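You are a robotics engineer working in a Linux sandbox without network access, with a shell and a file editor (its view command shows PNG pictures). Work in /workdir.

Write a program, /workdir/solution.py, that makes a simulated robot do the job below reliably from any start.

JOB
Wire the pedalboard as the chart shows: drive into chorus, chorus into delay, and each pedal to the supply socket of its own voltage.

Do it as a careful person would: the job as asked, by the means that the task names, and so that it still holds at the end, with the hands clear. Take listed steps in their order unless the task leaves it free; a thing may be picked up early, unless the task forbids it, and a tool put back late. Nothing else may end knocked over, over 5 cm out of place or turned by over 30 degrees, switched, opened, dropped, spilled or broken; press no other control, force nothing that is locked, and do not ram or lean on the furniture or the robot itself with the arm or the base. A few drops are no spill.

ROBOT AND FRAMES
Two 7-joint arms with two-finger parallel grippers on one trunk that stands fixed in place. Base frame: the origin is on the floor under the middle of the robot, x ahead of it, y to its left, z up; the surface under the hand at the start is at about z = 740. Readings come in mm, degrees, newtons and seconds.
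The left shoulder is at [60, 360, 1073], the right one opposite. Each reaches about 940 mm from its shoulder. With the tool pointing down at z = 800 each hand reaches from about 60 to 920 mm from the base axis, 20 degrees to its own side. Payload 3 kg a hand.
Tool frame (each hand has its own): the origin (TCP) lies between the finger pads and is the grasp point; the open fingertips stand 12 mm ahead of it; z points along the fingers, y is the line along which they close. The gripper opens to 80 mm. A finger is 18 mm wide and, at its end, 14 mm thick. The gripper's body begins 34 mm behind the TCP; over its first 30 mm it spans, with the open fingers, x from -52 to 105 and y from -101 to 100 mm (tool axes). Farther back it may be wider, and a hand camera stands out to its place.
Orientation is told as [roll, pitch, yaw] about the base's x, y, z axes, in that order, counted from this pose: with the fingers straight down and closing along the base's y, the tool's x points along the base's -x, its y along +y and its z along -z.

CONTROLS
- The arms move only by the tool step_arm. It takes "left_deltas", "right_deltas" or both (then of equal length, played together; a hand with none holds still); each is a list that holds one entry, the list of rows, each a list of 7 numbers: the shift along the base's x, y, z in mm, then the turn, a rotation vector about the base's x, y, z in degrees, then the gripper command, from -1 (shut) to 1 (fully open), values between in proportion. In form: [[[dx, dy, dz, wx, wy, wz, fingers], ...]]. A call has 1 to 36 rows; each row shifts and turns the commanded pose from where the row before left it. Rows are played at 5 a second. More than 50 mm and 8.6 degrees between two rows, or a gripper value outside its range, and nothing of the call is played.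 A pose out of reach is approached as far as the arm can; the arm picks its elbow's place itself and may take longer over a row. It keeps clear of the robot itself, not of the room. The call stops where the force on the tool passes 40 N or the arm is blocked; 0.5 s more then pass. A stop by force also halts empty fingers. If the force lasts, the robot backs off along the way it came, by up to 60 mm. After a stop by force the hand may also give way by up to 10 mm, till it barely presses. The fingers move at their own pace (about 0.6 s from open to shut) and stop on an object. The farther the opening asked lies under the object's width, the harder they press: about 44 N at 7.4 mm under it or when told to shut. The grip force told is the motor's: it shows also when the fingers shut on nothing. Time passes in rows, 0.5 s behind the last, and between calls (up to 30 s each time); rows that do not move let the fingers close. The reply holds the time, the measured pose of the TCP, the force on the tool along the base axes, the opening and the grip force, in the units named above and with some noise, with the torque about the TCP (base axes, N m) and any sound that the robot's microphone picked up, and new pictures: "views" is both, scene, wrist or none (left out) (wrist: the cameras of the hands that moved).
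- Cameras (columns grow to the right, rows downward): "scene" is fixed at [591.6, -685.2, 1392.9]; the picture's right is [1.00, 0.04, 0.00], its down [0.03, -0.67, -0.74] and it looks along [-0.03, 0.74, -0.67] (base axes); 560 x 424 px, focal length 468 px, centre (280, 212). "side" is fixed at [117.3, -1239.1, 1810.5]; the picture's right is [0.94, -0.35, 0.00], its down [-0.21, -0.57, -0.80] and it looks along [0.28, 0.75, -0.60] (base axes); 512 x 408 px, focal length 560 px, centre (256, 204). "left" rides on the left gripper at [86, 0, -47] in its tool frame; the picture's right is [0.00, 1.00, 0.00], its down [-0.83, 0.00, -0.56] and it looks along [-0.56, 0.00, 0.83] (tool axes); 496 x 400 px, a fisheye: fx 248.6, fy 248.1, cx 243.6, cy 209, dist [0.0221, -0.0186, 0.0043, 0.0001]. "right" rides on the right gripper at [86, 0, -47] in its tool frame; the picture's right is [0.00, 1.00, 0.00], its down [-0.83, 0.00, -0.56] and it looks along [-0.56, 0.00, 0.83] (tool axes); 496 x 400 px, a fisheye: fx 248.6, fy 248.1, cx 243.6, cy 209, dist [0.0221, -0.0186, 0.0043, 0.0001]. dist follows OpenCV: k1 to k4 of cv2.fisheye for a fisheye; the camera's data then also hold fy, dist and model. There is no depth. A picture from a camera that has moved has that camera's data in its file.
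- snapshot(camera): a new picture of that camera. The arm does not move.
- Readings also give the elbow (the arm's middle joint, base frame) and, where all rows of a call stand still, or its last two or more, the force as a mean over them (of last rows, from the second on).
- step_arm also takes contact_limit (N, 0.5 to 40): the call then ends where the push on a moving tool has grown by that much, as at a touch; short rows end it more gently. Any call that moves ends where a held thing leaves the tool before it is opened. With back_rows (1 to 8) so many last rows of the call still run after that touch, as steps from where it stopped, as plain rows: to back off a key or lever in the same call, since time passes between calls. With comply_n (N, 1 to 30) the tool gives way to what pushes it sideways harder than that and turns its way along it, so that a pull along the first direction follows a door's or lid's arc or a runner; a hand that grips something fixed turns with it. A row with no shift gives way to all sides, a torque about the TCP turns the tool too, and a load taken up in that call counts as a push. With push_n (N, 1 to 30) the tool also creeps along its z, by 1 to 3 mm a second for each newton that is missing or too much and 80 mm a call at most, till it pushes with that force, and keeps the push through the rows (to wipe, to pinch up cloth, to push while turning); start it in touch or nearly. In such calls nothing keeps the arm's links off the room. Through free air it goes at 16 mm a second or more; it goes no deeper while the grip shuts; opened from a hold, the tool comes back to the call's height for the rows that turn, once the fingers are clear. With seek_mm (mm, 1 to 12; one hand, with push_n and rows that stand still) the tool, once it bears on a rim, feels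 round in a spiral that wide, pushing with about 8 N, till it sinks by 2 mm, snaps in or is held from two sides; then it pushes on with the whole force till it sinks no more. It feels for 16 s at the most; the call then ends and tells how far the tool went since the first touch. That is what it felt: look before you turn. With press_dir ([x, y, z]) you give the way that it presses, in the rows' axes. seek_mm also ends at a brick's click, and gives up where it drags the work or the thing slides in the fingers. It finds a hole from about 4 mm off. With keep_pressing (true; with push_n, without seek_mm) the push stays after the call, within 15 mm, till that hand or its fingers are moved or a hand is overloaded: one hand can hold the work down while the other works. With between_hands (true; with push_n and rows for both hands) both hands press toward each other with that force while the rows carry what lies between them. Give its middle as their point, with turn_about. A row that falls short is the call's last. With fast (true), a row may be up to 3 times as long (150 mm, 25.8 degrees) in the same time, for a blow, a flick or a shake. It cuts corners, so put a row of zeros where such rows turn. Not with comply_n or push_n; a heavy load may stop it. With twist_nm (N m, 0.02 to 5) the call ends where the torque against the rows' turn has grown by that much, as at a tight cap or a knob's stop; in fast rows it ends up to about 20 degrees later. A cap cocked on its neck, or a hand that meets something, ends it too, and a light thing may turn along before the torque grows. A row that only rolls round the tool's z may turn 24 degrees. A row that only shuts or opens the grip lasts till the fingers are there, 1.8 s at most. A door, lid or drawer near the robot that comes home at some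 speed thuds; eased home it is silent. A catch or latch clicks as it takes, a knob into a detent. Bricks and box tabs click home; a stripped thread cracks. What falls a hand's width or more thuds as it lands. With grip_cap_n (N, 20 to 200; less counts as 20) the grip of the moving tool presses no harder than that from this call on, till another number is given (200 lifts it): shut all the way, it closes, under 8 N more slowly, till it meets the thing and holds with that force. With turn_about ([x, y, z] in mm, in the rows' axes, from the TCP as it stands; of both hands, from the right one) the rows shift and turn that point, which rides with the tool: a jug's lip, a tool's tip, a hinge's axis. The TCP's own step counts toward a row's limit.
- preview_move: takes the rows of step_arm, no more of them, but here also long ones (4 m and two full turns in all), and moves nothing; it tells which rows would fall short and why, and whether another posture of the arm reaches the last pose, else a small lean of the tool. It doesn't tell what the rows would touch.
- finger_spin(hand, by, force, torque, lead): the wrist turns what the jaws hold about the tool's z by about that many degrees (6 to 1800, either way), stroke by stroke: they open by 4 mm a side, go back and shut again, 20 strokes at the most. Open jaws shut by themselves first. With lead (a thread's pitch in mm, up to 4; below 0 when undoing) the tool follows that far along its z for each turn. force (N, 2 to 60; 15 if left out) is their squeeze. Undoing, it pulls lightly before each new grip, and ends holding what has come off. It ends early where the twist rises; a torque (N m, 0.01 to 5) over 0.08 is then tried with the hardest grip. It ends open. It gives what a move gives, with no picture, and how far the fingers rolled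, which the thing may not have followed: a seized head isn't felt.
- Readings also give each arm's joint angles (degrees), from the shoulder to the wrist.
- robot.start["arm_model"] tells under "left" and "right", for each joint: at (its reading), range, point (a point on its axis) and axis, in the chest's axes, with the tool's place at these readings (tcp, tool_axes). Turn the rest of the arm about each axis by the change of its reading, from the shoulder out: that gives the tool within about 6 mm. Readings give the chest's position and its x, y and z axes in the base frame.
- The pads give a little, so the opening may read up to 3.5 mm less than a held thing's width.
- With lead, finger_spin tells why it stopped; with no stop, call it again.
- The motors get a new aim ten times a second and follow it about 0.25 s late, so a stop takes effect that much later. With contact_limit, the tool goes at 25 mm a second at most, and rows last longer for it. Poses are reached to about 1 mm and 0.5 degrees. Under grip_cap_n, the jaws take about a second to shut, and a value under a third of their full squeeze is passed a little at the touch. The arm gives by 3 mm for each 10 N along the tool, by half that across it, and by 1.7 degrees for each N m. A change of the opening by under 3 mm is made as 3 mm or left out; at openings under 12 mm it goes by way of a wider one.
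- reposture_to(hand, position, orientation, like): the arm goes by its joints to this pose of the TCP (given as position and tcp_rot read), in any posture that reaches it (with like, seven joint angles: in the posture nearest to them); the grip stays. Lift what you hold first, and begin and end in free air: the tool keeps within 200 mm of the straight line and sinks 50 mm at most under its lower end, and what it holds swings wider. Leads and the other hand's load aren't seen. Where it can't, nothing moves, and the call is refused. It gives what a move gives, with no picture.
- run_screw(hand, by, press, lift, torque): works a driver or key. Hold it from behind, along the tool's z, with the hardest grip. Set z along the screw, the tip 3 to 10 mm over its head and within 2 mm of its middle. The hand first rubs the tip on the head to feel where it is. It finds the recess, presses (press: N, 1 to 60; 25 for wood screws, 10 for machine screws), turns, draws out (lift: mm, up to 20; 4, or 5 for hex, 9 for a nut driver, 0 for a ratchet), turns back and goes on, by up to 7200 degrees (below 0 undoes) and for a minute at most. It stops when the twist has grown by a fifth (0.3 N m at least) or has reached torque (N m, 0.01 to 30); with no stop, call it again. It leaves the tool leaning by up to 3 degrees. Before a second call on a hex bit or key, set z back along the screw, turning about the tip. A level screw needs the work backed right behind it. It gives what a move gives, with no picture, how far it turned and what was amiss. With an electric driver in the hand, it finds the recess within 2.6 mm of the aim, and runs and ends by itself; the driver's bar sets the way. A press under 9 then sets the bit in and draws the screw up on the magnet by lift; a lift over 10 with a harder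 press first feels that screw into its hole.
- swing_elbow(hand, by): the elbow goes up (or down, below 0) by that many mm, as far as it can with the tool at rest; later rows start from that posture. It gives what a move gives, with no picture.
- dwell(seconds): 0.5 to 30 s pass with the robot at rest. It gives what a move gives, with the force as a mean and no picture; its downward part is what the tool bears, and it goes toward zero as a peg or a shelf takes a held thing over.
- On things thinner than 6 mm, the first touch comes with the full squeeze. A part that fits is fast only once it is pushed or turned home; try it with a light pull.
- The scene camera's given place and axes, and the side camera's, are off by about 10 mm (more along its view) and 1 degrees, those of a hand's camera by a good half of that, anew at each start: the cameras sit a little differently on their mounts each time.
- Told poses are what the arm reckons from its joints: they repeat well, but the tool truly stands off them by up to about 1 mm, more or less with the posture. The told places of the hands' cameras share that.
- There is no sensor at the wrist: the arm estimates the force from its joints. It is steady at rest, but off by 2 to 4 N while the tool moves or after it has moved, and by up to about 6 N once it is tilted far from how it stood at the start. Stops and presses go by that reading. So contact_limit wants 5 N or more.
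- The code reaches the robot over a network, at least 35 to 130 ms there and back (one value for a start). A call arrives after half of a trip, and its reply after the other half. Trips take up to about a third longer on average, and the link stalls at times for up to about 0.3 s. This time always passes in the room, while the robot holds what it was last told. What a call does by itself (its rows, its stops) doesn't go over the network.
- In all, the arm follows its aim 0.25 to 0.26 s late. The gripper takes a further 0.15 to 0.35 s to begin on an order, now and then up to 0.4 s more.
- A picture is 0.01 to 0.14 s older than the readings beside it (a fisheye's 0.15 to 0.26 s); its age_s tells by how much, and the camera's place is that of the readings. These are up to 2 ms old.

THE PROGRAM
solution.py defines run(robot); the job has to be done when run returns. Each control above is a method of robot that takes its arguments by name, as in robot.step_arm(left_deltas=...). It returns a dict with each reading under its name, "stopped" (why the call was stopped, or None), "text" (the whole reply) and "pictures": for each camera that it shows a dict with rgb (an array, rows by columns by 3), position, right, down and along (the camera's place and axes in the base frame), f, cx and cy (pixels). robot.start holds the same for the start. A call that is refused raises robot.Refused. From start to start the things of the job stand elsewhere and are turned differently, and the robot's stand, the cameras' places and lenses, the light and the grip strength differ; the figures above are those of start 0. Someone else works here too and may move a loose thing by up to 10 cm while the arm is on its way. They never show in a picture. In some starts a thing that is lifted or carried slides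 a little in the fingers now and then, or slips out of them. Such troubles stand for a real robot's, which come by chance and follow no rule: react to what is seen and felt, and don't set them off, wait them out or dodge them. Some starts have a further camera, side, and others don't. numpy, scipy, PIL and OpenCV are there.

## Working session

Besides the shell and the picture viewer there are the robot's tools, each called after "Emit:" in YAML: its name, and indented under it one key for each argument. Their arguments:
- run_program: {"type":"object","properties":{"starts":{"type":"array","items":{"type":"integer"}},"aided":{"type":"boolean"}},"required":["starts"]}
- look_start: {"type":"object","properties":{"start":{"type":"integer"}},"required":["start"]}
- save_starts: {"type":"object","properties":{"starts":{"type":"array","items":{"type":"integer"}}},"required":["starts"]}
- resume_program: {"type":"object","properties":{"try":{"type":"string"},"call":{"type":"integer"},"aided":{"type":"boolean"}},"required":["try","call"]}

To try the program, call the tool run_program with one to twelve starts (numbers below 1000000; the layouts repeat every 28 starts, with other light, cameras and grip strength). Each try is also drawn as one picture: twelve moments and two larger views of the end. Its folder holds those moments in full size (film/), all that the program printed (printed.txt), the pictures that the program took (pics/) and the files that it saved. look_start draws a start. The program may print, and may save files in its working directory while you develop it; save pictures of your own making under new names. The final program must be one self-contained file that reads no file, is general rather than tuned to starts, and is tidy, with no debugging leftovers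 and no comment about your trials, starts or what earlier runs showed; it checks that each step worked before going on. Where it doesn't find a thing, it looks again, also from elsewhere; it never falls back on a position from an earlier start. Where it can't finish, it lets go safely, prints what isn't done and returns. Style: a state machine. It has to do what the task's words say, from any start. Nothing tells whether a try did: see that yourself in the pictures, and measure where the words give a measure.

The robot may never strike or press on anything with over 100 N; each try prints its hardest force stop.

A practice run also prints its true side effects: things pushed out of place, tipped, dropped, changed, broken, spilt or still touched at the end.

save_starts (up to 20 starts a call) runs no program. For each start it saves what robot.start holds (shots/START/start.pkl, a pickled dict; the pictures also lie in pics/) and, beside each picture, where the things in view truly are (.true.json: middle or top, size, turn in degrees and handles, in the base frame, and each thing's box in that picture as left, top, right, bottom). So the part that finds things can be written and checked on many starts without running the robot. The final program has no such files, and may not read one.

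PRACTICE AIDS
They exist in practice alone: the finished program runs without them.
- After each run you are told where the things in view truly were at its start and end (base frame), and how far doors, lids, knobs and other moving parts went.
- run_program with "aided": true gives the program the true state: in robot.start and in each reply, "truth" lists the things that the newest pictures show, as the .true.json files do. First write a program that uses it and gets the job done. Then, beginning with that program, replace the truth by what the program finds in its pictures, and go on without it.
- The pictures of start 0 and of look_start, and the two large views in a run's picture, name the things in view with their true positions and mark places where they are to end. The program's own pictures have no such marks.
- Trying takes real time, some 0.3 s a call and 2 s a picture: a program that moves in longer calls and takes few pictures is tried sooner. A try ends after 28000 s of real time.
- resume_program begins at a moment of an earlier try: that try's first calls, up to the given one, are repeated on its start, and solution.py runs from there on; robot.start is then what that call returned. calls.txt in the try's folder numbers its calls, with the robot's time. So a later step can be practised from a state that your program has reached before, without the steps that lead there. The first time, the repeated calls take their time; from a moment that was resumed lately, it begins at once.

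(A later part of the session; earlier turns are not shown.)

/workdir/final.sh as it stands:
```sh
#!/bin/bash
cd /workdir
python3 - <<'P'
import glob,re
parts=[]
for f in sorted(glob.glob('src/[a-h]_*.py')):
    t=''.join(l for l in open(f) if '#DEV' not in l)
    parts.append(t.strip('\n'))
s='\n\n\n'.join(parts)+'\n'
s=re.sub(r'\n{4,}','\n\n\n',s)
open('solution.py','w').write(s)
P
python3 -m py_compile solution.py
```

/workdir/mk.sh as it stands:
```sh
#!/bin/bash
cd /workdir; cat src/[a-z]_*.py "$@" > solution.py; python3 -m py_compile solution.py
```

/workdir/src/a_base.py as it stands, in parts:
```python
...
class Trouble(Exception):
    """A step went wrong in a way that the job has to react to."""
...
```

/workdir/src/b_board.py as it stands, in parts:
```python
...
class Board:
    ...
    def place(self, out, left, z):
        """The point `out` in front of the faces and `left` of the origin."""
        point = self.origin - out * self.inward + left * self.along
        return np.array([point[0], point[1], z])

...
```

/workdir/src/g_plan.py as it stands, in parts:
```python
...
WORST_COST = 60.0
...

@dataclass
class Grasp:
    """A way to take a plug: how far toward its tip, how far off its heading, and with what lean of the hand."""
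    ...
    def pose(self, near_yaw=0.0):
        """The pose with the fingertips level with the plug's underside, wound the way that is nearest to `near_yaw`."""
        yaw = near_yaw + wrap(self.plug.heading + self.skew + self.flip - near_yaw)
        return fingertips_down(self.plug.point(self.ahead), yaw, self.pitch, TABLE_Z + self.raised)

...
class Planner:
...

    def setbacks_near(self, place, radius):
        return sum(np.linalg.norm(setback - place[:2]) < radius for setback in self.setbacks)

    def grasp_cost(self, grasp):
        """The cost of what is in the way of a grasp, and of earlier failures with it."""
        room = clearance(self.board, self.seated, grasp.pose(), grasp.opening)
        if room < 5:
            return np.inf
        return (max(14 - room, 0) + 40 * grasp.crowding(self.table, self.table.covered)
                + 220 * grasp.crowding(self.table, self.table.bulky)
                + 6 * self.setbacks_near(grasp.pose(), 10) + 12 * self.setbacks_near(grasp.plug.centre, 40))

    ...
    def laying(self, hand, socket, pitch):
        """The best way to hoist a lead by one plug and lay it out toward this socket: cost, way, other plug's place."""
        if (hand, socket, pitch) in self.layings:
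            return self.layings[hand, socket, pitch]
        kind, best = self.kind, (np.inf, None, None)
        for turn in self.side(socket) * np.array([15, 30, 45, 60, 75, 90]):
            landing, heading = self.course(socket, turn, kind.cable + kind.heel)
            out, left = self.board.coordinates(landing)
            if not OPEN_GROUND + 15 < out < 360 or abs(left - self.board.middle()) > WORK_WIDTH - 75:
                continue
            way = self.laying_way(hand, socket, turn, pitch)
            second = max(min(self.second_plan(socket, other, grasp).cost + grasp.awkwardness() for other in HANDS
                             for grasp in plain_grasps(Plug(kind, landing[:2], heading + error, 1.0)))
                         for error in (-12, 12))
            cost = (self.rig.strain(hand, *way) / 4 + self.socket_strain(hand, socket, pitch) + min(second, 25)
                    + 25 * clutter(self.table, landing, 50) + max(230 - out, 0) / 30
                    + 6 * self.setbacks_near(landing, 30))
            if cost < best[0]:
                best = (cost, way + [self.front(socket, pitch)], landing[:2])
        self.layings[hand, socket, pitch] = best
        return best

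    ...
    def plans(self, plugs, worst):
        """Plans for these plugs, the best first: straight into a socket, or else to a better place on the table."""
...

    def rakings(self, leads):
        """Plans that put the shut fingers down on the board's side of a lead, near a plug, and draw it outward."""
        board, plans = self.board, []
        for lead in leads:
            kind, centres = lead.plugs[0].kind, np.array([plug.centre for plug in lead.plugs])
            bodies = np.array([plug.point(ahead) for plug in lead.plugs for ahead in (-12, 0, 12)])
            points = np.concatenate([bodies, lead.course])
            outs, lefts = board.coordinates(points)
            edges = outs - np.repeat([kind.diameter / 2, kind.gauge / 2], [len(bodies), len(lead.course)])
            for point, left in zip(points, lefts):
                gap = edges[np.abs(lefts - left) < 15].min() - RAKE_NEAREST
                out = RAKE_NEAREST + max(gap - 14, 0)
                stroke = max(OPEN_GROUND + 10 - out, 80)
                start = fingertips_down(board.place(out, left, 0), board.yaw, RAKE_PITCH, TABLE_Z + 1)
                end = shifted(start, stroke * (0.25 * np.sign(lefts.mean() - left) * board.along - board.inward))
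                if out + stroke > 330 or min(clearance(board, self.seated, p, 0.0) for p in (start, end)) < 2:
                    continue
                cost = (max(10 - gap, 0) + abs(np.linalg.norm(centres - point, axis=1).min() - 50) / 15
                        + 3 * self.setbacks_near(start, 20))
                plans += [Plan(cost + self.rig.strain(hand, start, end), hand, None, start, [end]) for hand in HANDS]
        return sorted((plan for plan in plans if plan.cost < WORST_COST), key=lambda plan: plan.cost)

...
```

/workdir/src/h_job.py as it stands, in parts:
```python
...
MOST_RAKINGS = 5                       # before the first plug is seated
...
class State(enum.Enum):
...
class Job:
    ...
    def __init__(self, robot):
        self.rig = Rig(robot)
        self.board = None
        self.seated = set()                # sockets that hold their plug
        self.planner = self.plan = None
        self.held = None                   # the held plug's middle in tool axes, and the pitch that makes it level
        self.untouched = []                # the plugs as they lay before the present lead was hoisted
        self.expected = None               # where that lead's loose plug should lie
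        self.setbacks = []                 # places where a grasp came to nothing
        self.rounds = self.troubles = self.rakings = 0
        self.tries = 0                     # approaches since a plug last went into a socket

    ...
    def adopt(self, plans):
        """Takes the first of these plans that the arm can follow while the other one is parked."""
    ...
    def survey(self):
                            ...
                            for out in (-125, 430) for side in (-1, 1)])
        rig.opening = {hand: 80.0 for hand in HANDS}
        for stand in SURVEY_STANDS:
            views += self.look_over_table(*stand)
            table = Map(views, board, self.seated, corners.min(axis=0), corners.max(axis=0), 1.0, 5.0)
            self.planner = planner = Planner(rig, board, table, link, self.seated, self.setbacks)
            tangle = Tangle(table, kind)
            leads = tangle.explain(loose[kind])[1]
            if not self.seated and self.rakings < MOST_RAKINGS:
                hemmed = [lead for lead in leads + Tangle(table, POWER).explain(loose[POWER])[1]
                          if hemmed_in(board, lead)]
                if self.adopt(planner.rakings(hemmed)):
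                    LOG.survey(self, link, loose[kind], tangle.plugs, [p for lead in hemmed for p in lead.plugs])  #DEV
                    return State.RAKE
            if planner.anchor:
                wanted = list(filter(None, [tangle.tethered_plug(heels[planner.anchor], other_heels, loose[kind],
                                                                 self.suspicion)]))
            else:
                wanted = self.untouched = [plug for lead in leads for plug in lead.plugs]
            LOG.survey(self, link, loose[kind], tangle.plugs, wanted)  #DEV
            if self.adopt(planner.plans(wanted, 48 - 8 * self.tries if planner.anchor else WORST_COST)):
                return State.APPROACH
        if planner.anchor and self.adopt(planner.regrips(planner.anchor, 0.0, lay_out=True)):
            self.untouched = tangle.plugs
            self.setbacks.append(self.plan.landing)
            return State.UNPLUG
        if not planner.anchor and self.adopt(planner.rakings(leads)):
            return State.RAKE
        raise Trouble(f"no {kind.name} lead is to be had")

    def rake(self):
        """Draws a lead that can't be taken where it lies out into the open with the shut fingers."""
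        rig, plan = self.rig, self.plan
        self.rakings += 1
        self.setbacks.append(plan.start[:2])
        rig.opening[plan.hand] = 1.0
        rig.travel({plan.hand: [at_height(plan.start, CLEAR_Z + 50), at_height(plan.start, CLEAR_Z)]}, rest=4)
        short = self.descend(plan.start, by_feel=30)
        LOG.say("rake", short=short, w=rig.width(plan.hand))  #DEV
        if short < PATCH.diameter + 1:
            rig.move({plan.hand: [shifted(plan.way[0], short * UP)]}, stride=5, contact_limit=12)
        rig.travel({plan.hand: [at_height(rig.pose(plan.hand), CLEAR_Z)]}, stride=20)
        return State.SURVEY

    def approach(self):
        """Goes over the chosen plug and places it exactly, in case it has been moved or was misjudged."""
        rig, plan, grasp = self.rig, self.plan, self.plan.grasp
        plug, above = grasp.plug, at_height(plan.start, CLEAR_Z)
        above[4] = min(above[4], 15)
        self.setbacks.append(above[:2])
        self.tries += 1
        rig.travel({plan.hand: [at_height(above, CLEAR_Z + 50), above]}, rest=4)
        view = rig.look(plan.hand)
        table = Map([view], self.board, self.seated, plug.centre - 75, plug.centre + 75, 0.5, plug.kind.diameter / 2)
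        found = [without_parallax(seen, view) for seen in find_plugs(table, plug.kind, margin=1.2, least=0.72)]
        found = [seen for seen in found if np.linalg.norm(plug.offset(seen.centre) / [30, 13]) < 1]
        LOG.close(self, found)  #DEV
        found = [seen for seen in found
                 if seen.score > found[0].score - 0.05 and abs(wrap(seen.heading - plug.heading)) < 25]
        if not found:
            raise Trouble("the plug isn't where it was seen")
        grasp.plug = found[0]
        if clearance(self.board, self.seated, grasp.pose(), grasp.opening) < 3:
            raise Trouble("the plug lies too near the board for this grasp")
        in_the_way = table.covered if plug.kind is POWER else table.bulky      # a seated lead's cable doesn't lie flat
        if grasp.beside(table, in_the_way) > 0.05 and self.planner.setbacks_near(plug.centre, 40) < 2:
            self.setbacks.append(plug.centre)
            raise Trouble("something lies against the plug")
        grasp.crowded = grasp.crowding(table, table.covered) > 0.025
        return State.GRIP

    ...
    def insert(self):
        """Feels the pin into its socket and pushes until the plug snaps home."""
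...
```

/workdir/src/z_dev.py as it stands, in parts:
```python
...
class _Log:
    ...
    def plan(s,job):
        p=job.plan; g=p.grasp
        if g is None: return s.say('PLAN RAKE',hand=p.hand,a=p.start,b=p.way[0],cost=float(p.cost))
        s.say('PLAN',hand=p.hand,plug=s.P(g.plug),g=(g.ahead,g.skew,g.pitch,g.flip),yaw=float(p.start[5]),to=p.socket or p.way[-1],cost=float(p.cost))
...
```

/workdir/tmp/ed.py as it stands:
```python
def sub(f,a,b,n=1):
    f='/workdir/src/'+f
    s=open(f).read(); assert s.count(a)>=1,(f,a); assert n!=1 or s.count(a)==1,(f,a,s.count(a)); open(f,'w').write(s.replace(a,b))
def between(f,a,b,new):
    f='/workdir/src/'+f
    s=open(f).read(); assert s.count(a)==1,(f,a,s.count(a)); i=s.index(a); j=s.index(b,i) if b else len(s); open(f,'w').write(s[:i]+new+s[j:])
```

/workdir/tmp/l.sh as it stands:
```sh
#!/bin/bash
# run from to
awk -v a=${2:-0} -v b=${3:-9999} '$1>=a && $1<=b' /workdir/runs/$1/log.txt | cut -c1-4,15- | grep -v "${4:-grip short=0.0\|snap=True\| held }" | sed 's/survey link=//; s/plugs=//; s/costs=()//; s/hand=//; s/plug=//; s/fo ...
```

```bash
cd /workdir && python3 - <<'E'
import sys; sys.path.insert(0,'tmp')
from ed import sub
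sub('g_plan.py','''@dataclass
class Plan:''','''def count_near(places, place, radius):
    return sum(np.linalg.norm(other - place[:2]) < radius for other in places)


@dataclass
class Plan:''')
sub('g_plan.py','''    def setbacks_near(self, place, radius):
        return sum(np.linalg.norm(setback - place[:2]) < radius for setback in self.setbacks)

''','')
sub('g_plan.py','''                + 6 * self.setbacks_near(grasp.pose(), 10) + 12 * self.setbacks_near(grasp.plug.centre, 40))''','''                + 6 * count_near(self.setbacks, grasp.pose(), 10)
                + 12 * count_near(self.setbacks, grasp.plug.centre, 40))''')
sub('g_plan.py','6 * self.setbacks_near(landing, 30)','6 * count_near(self.setbacks, landing, 30)')
sub('g_plan.py','3 * self.setbacks_near(start, 20)','3 * count_near(raked, start, 20)')
sub('g_plan.py','def rakings(self, leads):','def rakings(self, leads, raked):')
sub('h_job.py','''        self.rounds = self.troubles = self.rakings = 0
''','''        self.raked = []                    # places where a raking began
        self.rounds = self.troubles = 0
''')
sub('h_job.py','self.rakings < MOST_RAKINGS','len(self.raked) < MOST_RAKINGS')
sub('h_job.py','planner.rakings(hemmed)','planner.rakings(hemmed, self.raked)')
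sub('h_job.py','''planner.rakings(leads)):
            return State.RAKE
''','''planner.rakings(leads, self.raked)):
            return State.RAKE
        self.setbacks = []
''')
sub('h_job.py','''        self.rakings += 1
        self.setbacks.append(plan.start[:2])
''','''        self.raked.append(plan.start[:2])
        self.setbacks = []
''')
sub('h_job.py','''            raise Trouble("the plug lies too near the board for this grasp")''','''            if self.adopt(self.planner.plans([grasp.plug], WORST_COST)):
                return State.APPROACH
            raise Trouble("the plug lies too near the board to be taken")''')
sub('h_job.py','self.planner.setbacks_near(plug.centre, 40) < 2','count_near(self.setbacks, plug.centre, 40) < 2')
E
grep -n "setbacks_near\|self.rakings" src/*.py; ./mk.sh; sed -n 228,242p runs/035_start1032/calls.txt | tr '\n' ';'; echo "035_start1032 235 SURVEY" > resume.txt
```

```text
228 461.4 s step_arm;229 463.4 s step_arm;230 468.1 s step_arm;231 469.9 s step_arm;232 473.9 s step_arm;233 475.9 s step_arm;234 477.5 s step_arm;235 483.5 s step_arm;236 483.6 s snapshot;237 483.6 s snapshot;238 486.2 s step_arm;239 486.3 s snapshot;240 486.4 s snapshot;241 487.4 s reposture_to;242 491.9 s step_arm;
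```

```bash
cd /workdir && echo "035_start1032 234 SURVEY" > resume.txt
```

```text
(no output)
```

Emit:
resume_program:
  try: "035_start1032"
  call: 234
  aided: true

```text
start 1032: the program ran to its end; ended at 619 s after 71 calls; force stops 0; side effects: none; picture: runs/036_start1032/film.png
truly, at the start (base frame, mm): patch lead middle [656.0, 145.0, 745.0]; patch plug middle [642.0, 270.0, 747.0], turned 3.0 degrees; patch plug middle [660.0, 19.0, 747.0], turned -178.0 degrees; patch lead middle [626.0, -111.0, 743.0]; patch plug middle [609.0, 14.0, 747.0], turned -172.0 degrees; patch plug middle [645.0, -236.0, 747.0], turned 8.0 degrees; power lead middle [471.0, -37.0, 742.0]; power plug middle [481.0, 209.0, 745.0], turned 177.0 degrees; power plug middle [460.0, -282.0, 745.0], turned 177.0 degrees; power lead middle [665.0, -93.0, 742.0]; power plug middle [613.0, 147.0, 745.0], turned -160.0 degrees; power plug middle [678.0, -337.0, 745.0], turned -179.0 degrees; power lead middle [663.0, 123.0, 745.0]; power plug middle [675.0, 362.0, 746.0], turned 3.0 degrees; power plug middle [554.0, -67.0, 746.0], turned 134.0 degrees; thumb wheel middle [516.0, -456.0, 758.0], turned -90.0 degrees
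truly, at the end (base frame, mm): patch lead middle [602.0, 137.0, 771.0]; patch plug middle [677.0, 169.0, 776.0], turned -90.0 degrees; patch plug middle [677.0, 113.0, 776.0], turned -90.0 degrees; patch lead middle [603.0, 28.0, 766.0]; patch plug middle [677.0, -5.0, 776.0], turned -92.0 degrees; patch plug middle [677.0, 51.0, 776.0], turned 90.0 degrees; power lead middle [574.0, 34.0, 754.0]; power plug middle [667.0, -139.0, 776.0], turned 140.0 degrees; power plug middle [666.0, 200.0, 776.0], turned 84.0 degrees; power lead middle [541.0, -94.0, 756.0]; power plug middle [667.0, -36.0, 776.0], turned -126.0 degrees; power plug middle [667.0, -170.0, 776.0], turned 78.0 degrees; power lead middle [560.0, -66.0, 755.0]; power plug middle [667.0, -201.0, 776.0], turned -86.0 degrees; power plug middle [667.0, 82.0, 776.0], turned 90.0 degrees; thumb wheel middle [516.0, -456.0, 758.0], turned -90.0 degrees
The pedalboard is wired.
```

```bash
cd /workdir && tmp/l.sh 036_start1032
```

```text
 0 resume run=035_start1032 call=234
240 power n=4 (612,148@108:1.00 678,-335@-87:0.99) exp=None
242 PLAN right 678,-335@-87:0.99 g=(-4 12 0 0) yaw=-75.4 to=(supply 1) cost=9.6
244 close (678,-336@-90:0.95)
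245 PLAN right 678,-336@-90:0.95 g=(6 0 0 0) yaw=-90 to=[ 528.9 -333.4 752. 0. 0. -90. ] cost=37.7
247 close (678,-335@-90:0.91)
264 power n=4 (528,-329@-96:0.99 617,149@95:0.98) exp=[ 528.9 -333.4]
266 PLAN right 528,-329@-96:0.99 g=(-4 0 0 0) yaw=-95.5 to=(supply 1) cost=3
268 close (528,-329@-96:0.93 528,-318@89:0.74)
285 power n=5 (334,118@107:0.92) costs=(-2 45 63.7) exp=[320. 140.2]
287 PLAN right 334,118@107:0.92 g=(-4 -12 0 0) yaw=95.3 to=(delay 1) cost=11.6
289 close (335,117@107:0.98)
304 gaps gaps=(0.5 1 1 1 0.5 -0.5 0.5 0 0 -0.5)
305 end real=984.6 cpu=8.8
```

Emit:
run_program:
  starts: [2018,2019,2021,2023,2024,2030,2031,2033,2034,2037,2040,2041]
  aided: true

```text
start 2018: the program ran to its end; ended at 595 s after 291 calls; force stops 0; side effects: none; picture: runs/037_start2018/film.png
truly, at the start (base frame, mm): patch lead middle [727.0, 93.0, 743.0]; patch plug middle [751.0, 216.0, 747.0], turned 166.0 degrees; patch plug middle [708.0, -31.0, 747.0], turned -10.0 degrees; patch lead middle [682.0, -280.0, 743.0]; patch plug middle [687.0, -154.0, 747.0], turned 178.0 degrees; patch plug middle [679.0, -406.0, 747.0], turned -2.0 degrees; power lead middle [530.0, -15.0, 742.0]; power plug middle [527.0, 231.0, 745.0], turned -179.0 degrees; power plug middle [533.0, -261.0, 745.0], turned -179.0 degrees; power lead middle [677.0, -13.0, 742.0]; power plug middle [648.0, 225.0, 745.0], turned -3.0 degrees; power plug middle [706.0, -250.0, 745.0], turned -7.0 degrees; power lead middle [651.0, -194.0, 743.0]; power plug middle [711.0, 42.0, 746.0], turned 179.0 degrees; power plug middle [604.0, -435.0, 745.0], turned -11.0 degrees; switch ring middle [614.0, -556.0, 757.0], turned -90.0 degrees
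truly, at the end (base frame, mm): patch lead middle [653.0, -69.0, 767.0]; patch plug middle [727.0, -105.0, 776.0], turned 90.0 degrees; patch plug middle [727.0, -49.0, 776.0], turned 89.0 degrees; patch lead middle [652.0, 41.0, 766.0]; patch plug middle [727.0, 13.0, 776.0], turned 91.0 degrees; patch plug middle [727.0, 69.0, 776.0], turned 89.0 degrees; power lead middle [610.0, -153.0, 754.0]; power plug middle [717.0, -301.0, 776.0], turned -136.0 degrees; power plug middle [717.0, -18.0, 776.0], turned 91.0 degrees; power lead middle [592.0, -207.0, 755.0]; power plug middle [717.0, -270.0, 776.0], turned -104.0 degrees; power plug middle [717.0, -136.0, 777.0], turned 81.0 degrees; power lead middle [624.0, -65.0, 754.0]; power plug middle [716.0, 100.0, 776.0], turned -96.0 degrees; power plug middle [717.0, -239.0, 776.0], turned -85.0 degrees; thumb wheel middle [566.0, -556.0, 758.0], turned -90.0 degrees
The pedalboard is wired.

start 2019: the program ran to its end; ended at 579 s after 285 calls; force stops 0; side effects: none; picture: runs/037_start2019/film.png
truly, at the start (base frame, mm): patch lead middle [659.0, 313.0, 743.0]; patch plug middle [692.0, 434.0, 747.0], turned -17.0 degrees; patch plug middle [639.0, 189.0, 747.0], turned 175.0 degrees; patch lead middle [646.0, -17.0, 749.0]; patch plug middle [649.0, 108.0, 747.0], turned 175.0 degrees; patch plug middle [669.0, -140.0, 747.0], turned 11.0 degrees; power lead middle [608.0, 248.0, 743.0]; power plug middle [573.0, 491.0, 746.0], turned -171.0 degrees; power plug middle [646.0, 5.0, 745.0], turned 5.0 degrees; power lead middle [542.0, 211.0, 742.0]; power plug middle [532.0, 457.0, 745.0], turned -178.0 degrees; power plug middle [551.0, -34.0, 745.0], turned -178.0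 degrees; power lead middle [626.0, 52.0, 744.0]; power plug middle [645.0, 295.0, 746.0], turned -161.0 degrees; power plug middle [599.0, -193.0, 745.0], turned -2.0 degrees
truly, at the end (base frame, mm): patch lead middle [602.0, 121.0, 767.0]; patch plug middle [677.0, 151.0, 776.0], turned -90.0 degrees; patch plug middle [677.0, 95.0, 776.0], turned -90.0 degrees; patch lead middle [603.0, 240.0, 766.0]; patch plug middle [677.0, 213.0, 776.0], turned -90.0 degrees; patch plug middle [677.0, 269.0, 776.0], turned -90.0 degrees; power lead middle [574.0, 132.0, 754.0]; power plug middle [667.0, 300.0, 776.0], turned 96.0 degrees; power plug middle [667.0, -39.0, 776.0], turned -86.0 degrees; power lead middle [541.0, 2.0, 756.0]; power plug middle [667.0, -70.0, 776.0], turned -149.0 degrees; power plug middle [667.0, 64.0, 776.0], turned 90.0 degrees; power lead middle [560.0, 36.0, 755.0]; power plug middle [667.0, -101.0, 776.0], turned -86.0 degrees; power plug middle [667.0, 182.0, 776.0], turned 92.0 degrees; thumb wheel middle [516.0, -356.0, 758.0], turned -90.0 degrees
The pedalboard is wired.

start 2021: the program ran to its end; ended at 589 s after 287 calls; force stops 0; side effects: none; picture: runs/037_start2021/film.png
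truly, at the start (base frame, mm): patch lead middle [772.0, 170.0, 743.0]; patch plug middle [780.0, 296.0, 747.0], turned 177.0 degrees; patch plug middle [767.0, 44.0, 747.0], turned -2.0 degrees; patch lead middle [665.0, -192.0, 745.0]; patch plug middle [574.0, -107.0, 747.0], turned 51.0 degrees; patch plug middle [731.0, -299.0, 747.0], turned -151.0 degrees; power lead middle [570.0, -2.0, 742.0]; power plug middle [600.0, 242.0, 745.0], turned 173.0 degrees; power plug middle [540.0, -246.0, 745.0], turned -6.0 degrees; power lead middle [749.0, -107.0, 742.0]; power plug middle [704.0, 133.0, 745.0], turned 5.0 degrees; power plug middle [796.0, -346.0, 745.0], turned -166.0 degrees; power lead middle [755.0, 70.0, 743.0]; power plug middle [745.0, 315.0, 745.0], turned -179.0 degrees; power plug middle [767.0, -175.0, 746.0], turned -12.0 degrees; thumb wheel middle [616.0, -506.0, 758.0], turned -90.0 degrees
truly, at the end (base frame, mm): patch lead middle [703.0, -22.0, 766.0]; patch plug middle [777.0, -55.0, 776.0], turned 90.0 degrees; patch plug middle [777.0, 1.0, 776.0], turned 89.0 degrees; patch lead middle [702.0, 89.0, 768.0]; patch plug middle [777.0, 119.0, 776.0], turned -90.0 degrees; patch plug middle [777.0, 63.0, 776.0], turned -89.0 degrees; power lead middle [659.0, -106.0, 754.0]; power plug middle [767.0, -251.0, 776.0], turned -93.0 degrees; power plug middle [767.0, 32.0, 776.0], turned 88.0 degrees; power lead middle [642.0, -153.0, 754.0]; power plug middle [767.0, -86.0, 776.0], turned -91.0 degrees; power plug middle [767.0, -220.0, 776.0], turned -84.0 degrees; power lead middle [674.0, -18.0, 755.0]; power plug middle [767.0, 150.0, 776.0], turned -97.0 degrees; power plug middle [767.0, -189.0, 776.0], turned -81.0 degrees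; thumb wheel middle [616.0, -506.0, 758.0], turned -90.0 degrees
The pedalboard is wired.

start 2023: the program ran to its end; ended at 760 s after 387 calls; force stops 0; side effects: none; picture: runs/037_start2023/film.png
truly, at the start (base frame, mm): patch lead middle [660.0, 99.0, 743.0]; patch plug middle [650.0, 224.0, 747.0], turned -175.0 degrees; patch plug middle [673.0, -27.0, 747.0], turned 5.0 degrees; patch lead middle [646.0, -139.0, 743.0]; patch plug middle [625.0, -15.0, 747.0], turned -170.0 degrees; patch plug middle [669.0, -263.0, 747.0], turned 10.0 degrees; power lead middle [474.0, -41.0, 742.0]; power plug middle [462.0, 205.0, 745.0], turned -177.0 degrees; power plug middle [485.0, -286.0, 745.0], turned -177.0 degrees; power lead middle [565.0, 100.0, 743.0]; power plug middle [593.0, 344.0, 745.0], turned -5.0 degrees; power plug middle [540.0, -144.0, 745.0], turned 178.0 degrees; power lead middle [567.0, -42.0, 744.0]; power plug middle [586.0, 200.0, 745.0], turned 172.0 degrees; power plug middle [546.0, -284.0, 745.0], turned -8.0 degrees; switch ring middle [564.0, -456.0, 757.0], turned -90.0 degrees
truly, at the end (base frame, mm): patch lead middle [604.0, 33.0, 767.0]; patch plug middle [677.0, 51.0, 776.0], turned -91.0 degrees; patch plug middle [677.0, -5.0, 776.0], turned -90.0 degrees; patch lead middle [603.0, 141.0, 765.0]; patch plug middle [677.0, 169.0, 776.0], turned 93.0 degrees; patch plug middle [677.0, 113.0, 776.0], turned 86.0 degrees; power lead middle [542.0, -102.0, 755.0]; power plug middle [667.0, -170.0, 776.0], turned -99.0 degrees; power plug middle [667.0, -36.0, 776.0], turned 79.0 degrees; power lead middle [574.0, 33.0, 755.0]; power plug middle [667.0, 200.0, 776.0], turned -97.0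 degrees; power plug middle [667.0, -139.0, 776.0], turned -83.0 degrees; power lead middle [559.0, -58.0, 755.0]; power plug middle [667.0, 82.0, 776.0], turned 94.0 degrees; power plug middle [667.0, -201.0, 777.0], turned 85.0 degrees; thumb wheel middle [516.0, -456.0, 758.0], turned -90.0 degrees
APPROACH: something lies against the plug
APPROACH: something lies against the plug
APPROACH: something lies against the plug
The pedalboard is wired.

start 2024: the program ran to its end; ended at 633 s after 307 calls; force stops 0; side effects: none; picture: runs/037_start2024/film.png
truly, at the start (base frame, mm): patch lead middle [681.0, 227.0, 743.0]; patch plug middle [708.0, 350.0, 747.0], turned 168.0 degrees; patch plug middle [656.0, 104.0, 747.0], turned -16.0 degrees; patch lead middle [690.0, -79.0, 744.0]; patch plug middle [712.0, 45.0, 747.0], turned 176.0 degrees; patch plug middle [674.0, -203.0, 747.0], turned -8.0 degrees; power lead middle [554.0, 25.0, 742.0]; power plug middle [561.0, 271.0, 745.0], turned 178.0 degrees; power plug middle [547.0, -221.0, 745.0], turned 178.0 degrees; power lead middle [672.0, 124.0, 742.0]; power plug middle [631.0, 367.0, 745.0], turned -171.0 degrees; power plug middle [713.0, -118.0, 745.0], turned -174.0 degrees; power lead middle [606.0, 93.0, 742.0]; power plug middle [587.0, 338.0, 745.0], turned -176.0 degrees; power plug middle [625.0, -152.0, 745.0], turned -176.0 degrees; thumb wheel middle [566.0, -456.0, 758.0], turned -90.0 degrees
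truly, at the end (base frame, mm): patch lead middle [653.0, 141.0, 766.0]; patch plug middle [727.0, 169.0, 776.0], turned 93.0 degrees; patch plug middle [727.0, 113.0, 776.0], turned -41.0 degrees; patch lead middle [653.0, 22.0, 766.0]; patch plug middle [727.0, 51.0, 776.0], turned 90.0 degrees; patch plug middle [727.0, -5.0, 776.0], turned 90.0 degrees; power lead middle [609.0, -55.0, 753.0]; power plug middle [717.0, 82.0, 776.0], turned -127.0 degrees; power plug middle [717.0, -201.0, 776.0], turned -86.0 degrees; power lead middle [624.0, 34.0, 755.0]; power plug middle [717.0, 200.0, 776.0], turned 98.0 degrees; power plug middle [717.0, -139.0, 776.0], turned -82.0 degrees; power lead middle [591.0, -99.0, 756.0]; power plug middle [717.0, -36.0, 776.0], turned -95.0 degrees; power plug middle [717.0, -170.0, 776.0], turned -90.0 degrees; thumb wheel middle [566.0, -456.0, 758.0], turned -90.0 degrees
APPROACH: something lies against the plug
APPROACH: something lies against the plug
The pedalboard is wired.

start 2030: the program ran to its end; ended at 576 s after 279 calls; force stops 0; side effects: none; picture: runs/037_start2030/film.png
truly, at the start (base frame, mm): patch lead middle [784.0, 304.0, 743.0]; patch plug middle [823.0, 424.0, 747.0], turned 161.0 degrees; patch plug middle [753.0, 182.0, 747.0], turned -14.0 degrees; patch lead middle [747.0, -47.0, 743.0]; patch plug middle [727.0, 78.0, 747.0], turned -170.0 degrees; patch plug middle [769.0, -171.0, 747.0], turned 10.0 degrees; power lead middle [572.0, 79.0, 742.0]; power plug middle [597.0, 324.0, 745.0], turned 174.0 degrees; power plug middle [547.0, -165.0, 745.0], turned 174.0 degrees; power lead middle [633.0, -28.0, 742.0]; power plug middle [632.0, 218.0, 745.0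], turned -180.0 degrees; power plug middle [634.0, -274.0, 745.0], turned -180.0 degrees; power lead middle [671.0, -24.0, 742.0]; power plug middle [674.0, 221.0, 745.0], turned 179.0 degrees; power plug middle [667.0, -270.0, 745.0], turned 179.0 degrees; thumb wheel middle [616.0, -406.0, 758.0], turned -90.0 degrees
truly, at the end (base frame, mm): patch lead middle [703.0, 192.0, 766.0]; patch plug middle [777.0, 219.0, 776.0], turned 92.0 degrees; patch plug middle [777.0, 163.0, 776.0], turned -88.0 degrees; patch lead middle [703.0, 75.0, 767.0]; patch plug middle [777.0, 45.0, 776.0], turned -91.0 degrees; patch plug middle [777.0, 101.0, 776.0], turned -90.0 degrees; power lead middle [674.0, 83.0, 755.0]; power plug middle [767.0, 250.0, 776.0], turned -108.0 degrees; power plug middle [767.0, -89.0, 776.0], turned -82.0 degrees; power lead middle [642.0, -56.0, 755.0]; power plug middle [766.0, 14.0, 777.0], turned -103.0 degrees; power plug middle [767.0, -120.0, 776.0], turned -77.0 degrees; power lead middle [659.0, -5.0, 754.0]; power plug middle [767.0, 132.0, 776.0], turned -98.0 degrees; power plug middle [767.0, -151.0, 776.0], turned 50.0 degrees; thumb wheel middle [616.0, -406.0, 758.0], turned -90.0 degrees
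The pedalboard is wired.

start 2031: the program ran to its end; ended at 607 s after 305 calls; force stops 0; side effects: none; picture: runs/037_start2031/film.png
truly, at the start (base frame, mm): patch lead middle [765.0, 277.0, 745.0]; patch plug middle [757.0, 403.0, 747.0], turned 3.0 degrees; patch plug middle [768.0, 151.0, 747.0], turned -178.0 degrees; patch lead middle [745.0, -170.0, 743.0]; patch plug middle [720.0, -46.0, 747.0], turned -168.0 degrees; patch plug middle [772.0, -293.0, 747.0], turned 12.0 degrees; power lead middle [574.0, -29.0, 744.0]; power plug middle [541.0, 211.0, 745.0], turned -2.0 degrees; power plug middle [641.0, -265.0, 745.0], turned -165.0 degrees; power lead middle [623.0, 63.0, 742.0]; power plug middle [636.0, 308.0, 745.0], turned 177.0 degrees; power plug middle [592.0, -178.0, 745.0], turned 164.0 degrees; power lead middle [742.0, 167.0, 742.0]; power plug middle [805.0, 404.0, 745.0], turned 175.0 degrees; power plug middle [677.0, -70.0, 745.0], turned -15.0 degrees; thumb wheel middle [616.0, -406.0, 758.0], turned -90.0 degrees
truly, at the end (base frame, mm): patch lead middle [702.0, 190.0, 767.0]; patch plug middle [777.0, 219.0, 776.0], turned -92.0 degrees; patch plug middle [777.0, 163.0, 776.0], turned -89.0 degrees; patch lead middle [702.0, 73.0, 766.0]; patch plug middle [777.0, 45.0, 776.0], turned 92.0 degrees; patch plug middle [777.0, 101.0, 776.0], turned 90.0 degrees; power lead middle [659.0, -13.0, 757.0]; power plug middle [767.0, 132.0, 776.0], turned 89.0 degrees; power plug middle [767.0, -151.0, 776.0], turned 91.0 degrees; power lead middle [673.0, 83.0, 754.0]; power plug middle [767.0, 250.0, 776.0], turned -90.0 degrees; power plug middle [767.0, -89.0, 776.0], turned -90.0 degrees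; power lead middle [642.0, -54.0, 755.0]; power plug middle [767.0, -120.0, 776.0], turned 91.0 degrees; power plug middle [767.0, 14.0, 776.0], turned 87.0 degrees; thumb wheel middle [616.0, -406.0, 758.0], turned -90.0 degrees
The pedalboard is wired.

start 2033: the program ran to its end; ended at 620 s after 309 calls; force stops 0; side effects: none; picture: runs/037_start2033/film.png
truly, at the start (base frame, mm): patch lead middle [688.0, 223.0, 743.0]; patch plug middle [708.0, 348.0, 747.0], turned 171.0 degrees; patch plug middle [671.0, 99.0, 747.0], turned -8.0 degrees; patch lead middle [689.0, -125.0, 743.0]; patch plug middle [695.0, 1.0, 747.0], turned 178.0 degrees; patch plug middle [686.0, -251.0, 747.0], turned -2.0 degrees; power lead middle [531.0, 10.0, 742.0]; power plug middle [511.0, 255.0, 745.0], turned -175.0 degrees; power plug middle [552.0, -235.0, 745.0], turned -175.0 degrees; power lead middle [632.0, 142.0, 742.0]; power plug middle [667.0, 386.0, 745.0], turned 172.0 degrees; power plug middle [597.0, -101.0, 745.0], turned 1.0 degrees; power lead middle [663.0, 22.0, 743.0]; power plug middle [703.0, 263.0, 746.0], turned -70.0 degrees; power plug middle [653.0, -223.0, 745.0], turned -179.0 degrees; switch ring middle [614.0, -406.0, 757.0], turned -90.0 degrees
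truly, at the end (base frame, mm): patch lead middle [653.0, 72.0, 765.0]; patch plug middle [727.0, 101.0, 776.0], turned 92.0 degrees; patch plug middle [727.0, 45.0, 776.0], turned 88.0 degrees; patch lead middle [653.0, 191.0, 766.0]; patch plug middle [727.0, 219.0, 776.0], turned 91.0 degrees; patch plug middle [727.0, 163.0, 776.0], turned 88.0 degrees; power lead middle [609.0, -4.0, 754.0]; power plug middle [717.0, 132.0, 776.0], turned 101.0 degrees; power plug middle [717.0, -151.0, 776.0], turned -67.0 degrees; power lead middle [624.0, 82.0, 754.0]; power plug middle [717.0, -89.0, 776.0], turned 92.0 degrees; power plug middle [717.0, 250.0, 776.0], turned 82.0 degrees; power lead middle [592.0, -53.0, 755.0]; power plug middle [717.0, 14.0, 776.0], turned -91.0 degrees; power plug middle [717.0, -120.0, 776.0], turned -90.0 degrees; thumb wheel middle [566.0, -406.0, 758.0], turned -90.0 degrees
The pedalboard is wired.

start 2034: the program ran to its end; ended at 592 s after 290 calls; force stops 0; side effects: none; picture: runs/037_start2034/film.png
truly, at the start (base frame, mm): patch lead middle [690.0, 353.0, 743.0]; patch plug middle [686.0, 478.0, 747.0], turned -172.0 degrees; patch plug middle [672.0, 228.0, 747.0], turned -12.0 degrees; patch lead middle [723.0, -94.0, 743.0]; patch plug middle [690.0, 27.0, 747.0], turned -165.0 degrees; patch plug middle [760.0, -215.0, 747.0], turned 18.0 degrees; power lead middle [570.0, 134.0, 743.0]; power plug middle [570.0, 374.0, 745.0], turned -12.0 degrees; power plug middle [570.0, -106.0, 745.0], turned 167.0 degrees; power lead middle [560.0, 61.0, 742.0]; power plug middle [588.0, 304.0, 745.0], turned 178.0 degrees; power plug middle [536.0, -183.0, 745.0], turned -6.0 degrees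; power lead middle [713.0, 190.0, 748.0]; power plug middle [726.0, 432.0, 746.0], turned 179.0 degrees; switch ring middle [614.0, -356.0, 757.0], turned -90.0 degrees; thumb wheel middle [566.0, -356.0, 758.0], turned -90.0 degrees
truly, at the end (base frame, mm): patch lead middle [653.0, 241.0, 766.0]; patch plug middle [727.0, 269.0, 776.0], turned 91.0 degrees; patch plug middle [727.0, 213.0, 776.0], turned 81.0 degrees; patch lead middle [652.0, 123.0, 766.0]; patch plug middle [727.0, 95.0, 776.0], turned 92.0 degrees; patch plug middle [727.0, 151.0, 776.0], turned 89.0 degrees; power lead middle [624.0, 134.0, 754.0]; power plug middle [717.0, 300.0, 776.0], turned 94.0 degrees; power plug middle [717.0, -39.0, 776.0], turned 92.0 degrees; power lead middle [609.0, 45.0, 753.0]; power plug middle [717.0, -101.0, 776.0], turned 92.0 degrees; power plug middle [717.0, 182.0, 776.0], turned 82.0 degrees; power lead middle [592.0, -5.0, 755.0]; power plug middle [717.0, -70.0, 776.0], turned 94.0 degrees; power plug middle [717.0, 64.0, 776.0], turned 89.0 degrees; thumb wheel middle [566.0, -356.0, 758.0], turned -90.0 degrees
The pedalboard is wired.

start 2037: the program ran to its end; ended at 575 s after 283 calls; force stops 0; side effects: none; picture: runs/037_start2037/film.png
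truly, at the start (base frame, mm): patch lead middle [633.0, 175.0, 745.0]; patch plug middle [603.0, 298.0, 747.0], turned 15.0 degrees; patch plug middle [648.0, 50.0, 747.0], turned -173.0 degrees; patch lead middle [636.0, -256.0, 743.0]; patch plug middle [632.0, -130.0, 747.0], turned -178.0 degrees; patch plug middle [643.0, -382.0, 747.0], turned 3.0 degrees; power lead middle [567.0, -150.0, 742.0]; power plug middle [605.0, 92.0, 745.0], turned 170.0 degrees; power plug middle [524.0, -392.0, 745.0], turned 169.0 degrees; power lead middle [500.0, -51.0, 742.0]; power plug middle [491.0, 189.0, 745.0], turned -169.0 degrees; power plug middle [408.0, -258.0, 745.0], turned -51.0 degrees; power lead middle [667.0, -11.0, 742.0]; power plug middle [689.0, 234.0, 746.0], turned 14.0 degrees; power plug middle [654.0, -256.0, 745.0], turned -179.0 degrees; switch ring middle [564.0, -506.0, 757.0], turned -90.0 degrees
truly, at the end (base frame, mm): patch lead middle [602.0, -30.0, 768.0]; patch plug middle [677.0, 1.0, 776.0], turned -90.0 degrees; patch plug middle [677.0, -55.0, 776.0], turned -89.0 degrees; patch lead middle [603.0, 96.0, 767.0]; patch plug middle [677.0, 119.0, 776.0], turned 92.0 degrees; patch plug middle [677.0, 63.0, 776.0], turned 89.0 degrees; power lead middle [560.0, -101.0, 754.0]; power plug middle [667.0, 32.0, 776.0], turned -96.0 degrees; power plug middle [667.0, -251.0, 776.0], turned 87.0 degrees; power lead middle [574.0, -15.0, 754.0]; power plug middle [667.0, -189.0, 776.0], turned 96.0 degrees; power plug middle [667.0, 150.0, 776.0], turned 87.0 degrees; power lead middle [543.0, -165.0, 756.0]; power plug middle [666.0, -220.0, 777.0], turned 96.0 degrees; power plug middle [667.0, -86.0, 776.0], turned 90.0 degrees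; thumb wheel middle [516.0, -506.0, 758.0], turned -90.0 degrees
The pedalboard is wired.

start 2040: the program ran to its end; ended at 645 s after 306 calls; force stops 0; side effects: none; picture: runs/037_start2040/film.png
truly, at the start (base frame, mm): patch lead middle [656.0, 145.0, 745.0]; patch plug middle [643.0, 270.0, 747.0], turned 3.0 degrees; patch plug middle [660.0, 19.0, 747.0], turned -178.0 degrees; patch lead middle [626.0, -111.0, 743.0]; patch plug middle [609.0, 13.0, 747.0], turned -172.0 degrees; patch plug middle [645.0, -236.0, 747.0], turned 8.0 degrees; power lead middle [471.0, -37.0, 742.0]; power plug middle [482.0, 209.0, 745.0], turned 177.0 degrees; power plug middle [460.0, -282.0, 745.0], turned 177.0 degrees; power lead middle [665.0, -93.0, 742.0]; power plug middle [613.0, 146.0, 745.0], turned -160.0 degrees; power plug middle [678.0, -337.0, 745.0], turned -179.0 degrees; power lead middle [663.0, 123.0, 745.0]; power plug middle [675.0, 362.0, 746.0], turned 3.0 degrees; power plug middle [554.0, -67.0, 746.0], turned 134.0 degrees; thumb wheel middle [516.0, -456.0, 758.0], turned -90.0 degrees
truly, at the end (base frame, mm): patch lead middle [602.0, 17.0, 771.0]; patch plug middle [677.0, 51.0, 776.0], turned -90.0 degrees; patch plug middle [677.0, -5.0, 776.0], turned -90.0 degrees; patch lead middle [603.0, 143.0, 766.0]; patch plug middle [677.0, 113.0, 776.0], turned 91.0 degrees; patch plug middle [677.0, 169.0, 776.0], turned -88.0 degrees; power lead middle [559.0, -56.0, 754.0]; power plug middle [667.0, -201.0, 776.0], turned -98.0 degrees; power plug middle [667.0, 82.0, 776.0], turned 87.0 degrees; power lead middle [542.0, -102.0, 755.0]; power plug middle [667.0, -36.0, 776.0], turned -94.0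 degrees; power plug middle [667.0, -171.0, 776.0], turned -85.0 degrees; power lead middle [575.0, 33.0, 754.0]; power plug middle [667.0, -139.0, 776.0], turned -106.0 degrees; power plug middle [667.0, 200.0, 776.0], turned -87.0 degrees; thumb wheel middle [516.0, -456.0, 758.0], turned -90.0 degrees
The pedalboard is wired.

start 2041: the program ran to its end; ended at 581 s after 289 calls; force stops 0; side effects: none; picture: runs/037_start2041/film.png
truly, at the start (base frame, mm): patch lead middle [690.0, 351.0, 743.0]; patch plug middle [720.0, 473.0, 747.0], turned 167.0 degrees; patch plug middle [662.0, 228.0, 747.0], turned -13.0 degrees; patch lead middle [709.0, -68.0, 743.0]; patch plug middle [695.0, 56.0, 747.0], turned -178.0 degrees; patch plug middle [742.0, -189.0, 747.0], turned 17.0 degrees; power lead middle [558.0, 117.0, 742.0]; power plug middle [554.0, 363.0, 745.0], turned -179.0 degrees; power plug middle [561.0, -129.0, 745.0], turned -179.0 degrees; power lead middle [713.0, 136.0, 743.0]; power plug middle [712.0, 381.0, 745.0], turned -179.0 degrees; power plug middle [690.0, -105.0, 746.0], turned -30.0 degrees; power lead middle [613.0, 108.0, 742.0]; power plug middle [613.0, 354.0, 745.0], turned 180.0 degrees; power plug middle [614.0, -138.0, 745.0], turned 180.0 degrees; switch ring middle [614.0, -356.0, 757.0], turned -90.0 degrees
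truly, at the end (base frame, mm): patch lead middle [653.0, 240.0, 766.0]; patch plug middle [727.0, 269.0, 776.0], turned 91.0 degrees; patch plug middle [727.0, 213.0, 776.0], turned 88.0 degrees; patch lead middle [653.0, 124.0, 766.0]; patch plug middle [727.0, 95.0, 776.0], turned -94.0 degrees; patch plug middle [727.0, 151.0, 776.0], turned -88.0 degrees; power lead middle [610.0, 43.0, 753.0]; power plug middle [717.0, 182.0, 776.0], turned 98.0 degrees; power plug middle [717.0, -101.0, 776.0], turned 60.0 degrees; power lead middle [591.0, 1.0, 755.0]; power plug middle [717.0, -70.0, 776.0], turned 104.0 degrees; power plug middle [717.0, 64.0, 776.0], turned 87.0 degrees; power lead middle [624.0, 134.0, 754.0]; power plug middle [717.0, 300.0, 776.0], turned 98.0 degrees; power plug middle [717.0, -39.0, 776.0], turned -11.0 degrees; thumb wheel middle [566.0, -356.0, 758.0], turned -90.0 degrees
The pedalboard is wired.
```

```bash
cd /workdir; grep -H "HEARD\|STOP" runs/03[57]_*/log.txt | cut -c6-150; grep -H "gaps" runs/037_*/log.txt | sed 's/.*start//; s/\/log.txt.*gaps=/ /' ; grep -c "snap=False" runs/037_*/log.txt | sed 's/.*start//; s/\/log.txt//' | tr '\n' ' '; tmp/l.sh 037_start2023 0 240 | grep "PLAN\|!!" | cut -c1-110
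```

```text
035_start1025/log.txt:217  435  898 STOP tag=carry why=the arm fell short
037_start2023/log.txt:226  400  798 HEARD tag=unplug what=pop
2018 (0.0 0.5 0.0 0.5 -0.5 0.0 0.0 0.0 0.5 0.0)
2019 (0.5 0.5 0.5 1.0 1.0 -0.5 0.5 -0.5 0.0 0.0)
2021 (0.5 1.0 0.5 0.0 0.5 0.0 0.5 0.0 0.0 0.5)
2023 (0.5 0.5 0.5 0.0 0.5 -0.5 0.0 0.0 0.5 -0.5)
2024 (0.5 0.5 0.5 0.5 0.5 0.0 0.5 0.0 1.0 0.0)
2030 (0.0 0.0 0.5 0.0 0.0 0.5 0.0 0.0 1.0 0.5)
2031 (0.0 0.5 0.5 0.5 0.0 -0.5 0.0 0.0 0.0 -0.5)
2033 (0.5 0.5 0.5 0.5 -0.5 0.5 0.5 0.5 0.5 0.5)
2034 (0.0 0.5 0.5 0.0 0.0 0.5 0.5 1.0 0.5 1.5)
2037 (1.0 1.0 1.0 0.5 0.0 -0.5 0.5 0.0 0.0 0.5)
2040 (-0.5 0.0 -0.5 0.0 -0.5 0.0 0.0 0.0 0.5 0.5)
2041 (0.5 0.5 0.0 0.5 0.0 -0.5 0.5 0.0 0.5 0.0)
2018:2 2019:1 2021:1 2023:2 2024:0 2030:0 2031:0 2033:0 2034:0 2037:3 2040:0 2041:0  40 PLAN RAKE left a=[663.2 167. 755.4 0. -20. -0.1] b=[520.7 131.6 755.4 0. -20. -0.1] cost=3.2
 53 PLAN RAKE left a=[588.2 145.8 755.4 0. -20. -0.1] b=[508.2 125.9 755.4 0. -20. -0.1] cost=0
 67 PLAN left 513,177@81:0.98 g=(-4 12 0 0) yaw=93.5 to=(drive 2) cost=20.6
 69 !! something lies against the plug
 78 PLAN right 670,-252@-81:0.96 g=(13 0 15 0) yaw=-81 to=[ 512. -341.5 753.9 0. 15. -81. ] cost=32
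 98 PLAN left 569,-115@52:1.00 g=(-4 0 0 0) yaw=52.3 to=(drive 2) cost=8.1
120 PLAN left 440,141@-169:1.00 g=(-4 0 0 0) yaw=-168.9 to=(chorus 0) cost=2.4
144 PLAN right 516,178@86:0.99 g=(-4 12 0 0) yaw=97.7 to=(chorus 2) cost=27.1
146 !! something lies against the plug
155 PLAN left 641,16@-14:0.95 g=(-4 12 -20 0) yaw=-1.8 to=[426.4 -28.4 754.4 0. -20. -1.8] cost=32.8
176 PLAN left 420,-55@-40:0.99 g=(-4 0 0 0) yaw=-40.1 to=(delay 0) cost=5.6
198 PLAN right 486,119@127:0.99 g=(-4 0 0 0) yaw=127.2 to=(chorus 2) cost=11.9
200 !! something lies against the plug
221 PLAN left 667,-6@-0:1.00 g=(-4 0 0 0) yaw=-0.1 to=(delay 0) cost=0.9
```

```bash
cd /workdir && ./final.sh && awk 'length>120' solution.py; python3 tmp/flake.py solution.py; grep -n -i "LOG\.\|DEV\|open(\|truth\|pickle\|trial run\|start [0-9]" solution.py; cp solution.py old/final2.py; rm -rf old/v037; cp -r src old/v037; diff old/final1.py solution.py; grep -n "#" solution.py | cut -c1-140 | wc -l
```

```text
unused ['__init__', 'carry', 'check_sockets', 'find_board', 'finish', 'grip', 'insert', 'rake', 'recover', 'release', 'set_down', 'survey', 'unplug']
1083a1084,1087
> def count_near(places, place, radius):
>     return sum(np.linalg.norm(other - place[:2]) < radius for other in places)
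> 
> 
1115,1117d1118
<     def setbacks_near(self, place, radius):
<         return sum(np.linalg.norm(setback - place[:2]) < radius for setback in self.setbacks)
< 
1125c1126,1127
<                 + 6 * self.setbacks_near(grasp.pose(), 10) + 12 * self.setbacks_near(grasp.plug.centre, 40))
---
>                 + 6 * count_near(self.setbacks, grasp.pose(), 10)
>                 + 12 * count_near(self.setbacks, grasp.plug.centre, 40))
1185c1187
<                     + 6 * self.setbacks_near(landing, 30))
---
>                     + 6 * count_near(self.setbacks, landing, 30))
1267c1269
<     def rakings(self, leads):
---
>     def rakings(self, leads, raked):
1285c1287
<                         + 3 * self.setbacks_near(start, 20))
---
>                         + 3 * count_near(raked, start, 20))
1336c1338,1339
<         self.rounds = self.troubles = self.rakings = 0
---
>         self.raked = []                    # places where a raking began
>         self.rounds = self.troubles = 0
1492c1495
<             if not self.seated and self.rakings < MOST_RAKINGS:
---
>             if not self.seated and len(self.raked) < MOST_RAKINGS:
1495c1498
<                 if self.adopt(planner.rakings(hemmed)):
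---
>                 if self.adopt(planner.rakings(hemmed, self.raked)):
1508c1511
<         if not planner.anchor and self.adopt(planner.rakings(leads)):
---
>         if not planner.anchor and self.adopt(planner.rakings(leads, self.raked)):
1509a1513
>         self.setbacks = []
1515,1516c1519,1520
<         self.rakings += 1
<         self.setbacks.append(plan.start[:2])
---
>         self.raked.append(plan.start[:2])
>         self.setbacks = []
1543c1547,1549
<             raise Trouble("the plug lies too near the board for this grasp")
---
>             if self.adopt(self.planner.plans([grasp.plug], WORST_COST)):
>                 return State.APPROACH
>             raise Trouble("the plug lies too near the board to be taken")
1545c1551
<         if grasp.beside(table, in_the_way) > 0.05 and self.planner.setbacks_near(plug.centre, 40) < 2:
---
>         if grasp.beside(table, in_the_way) > 0.05 and count_near(self.setbacks, plug.centre, 40) < 2:
47
```

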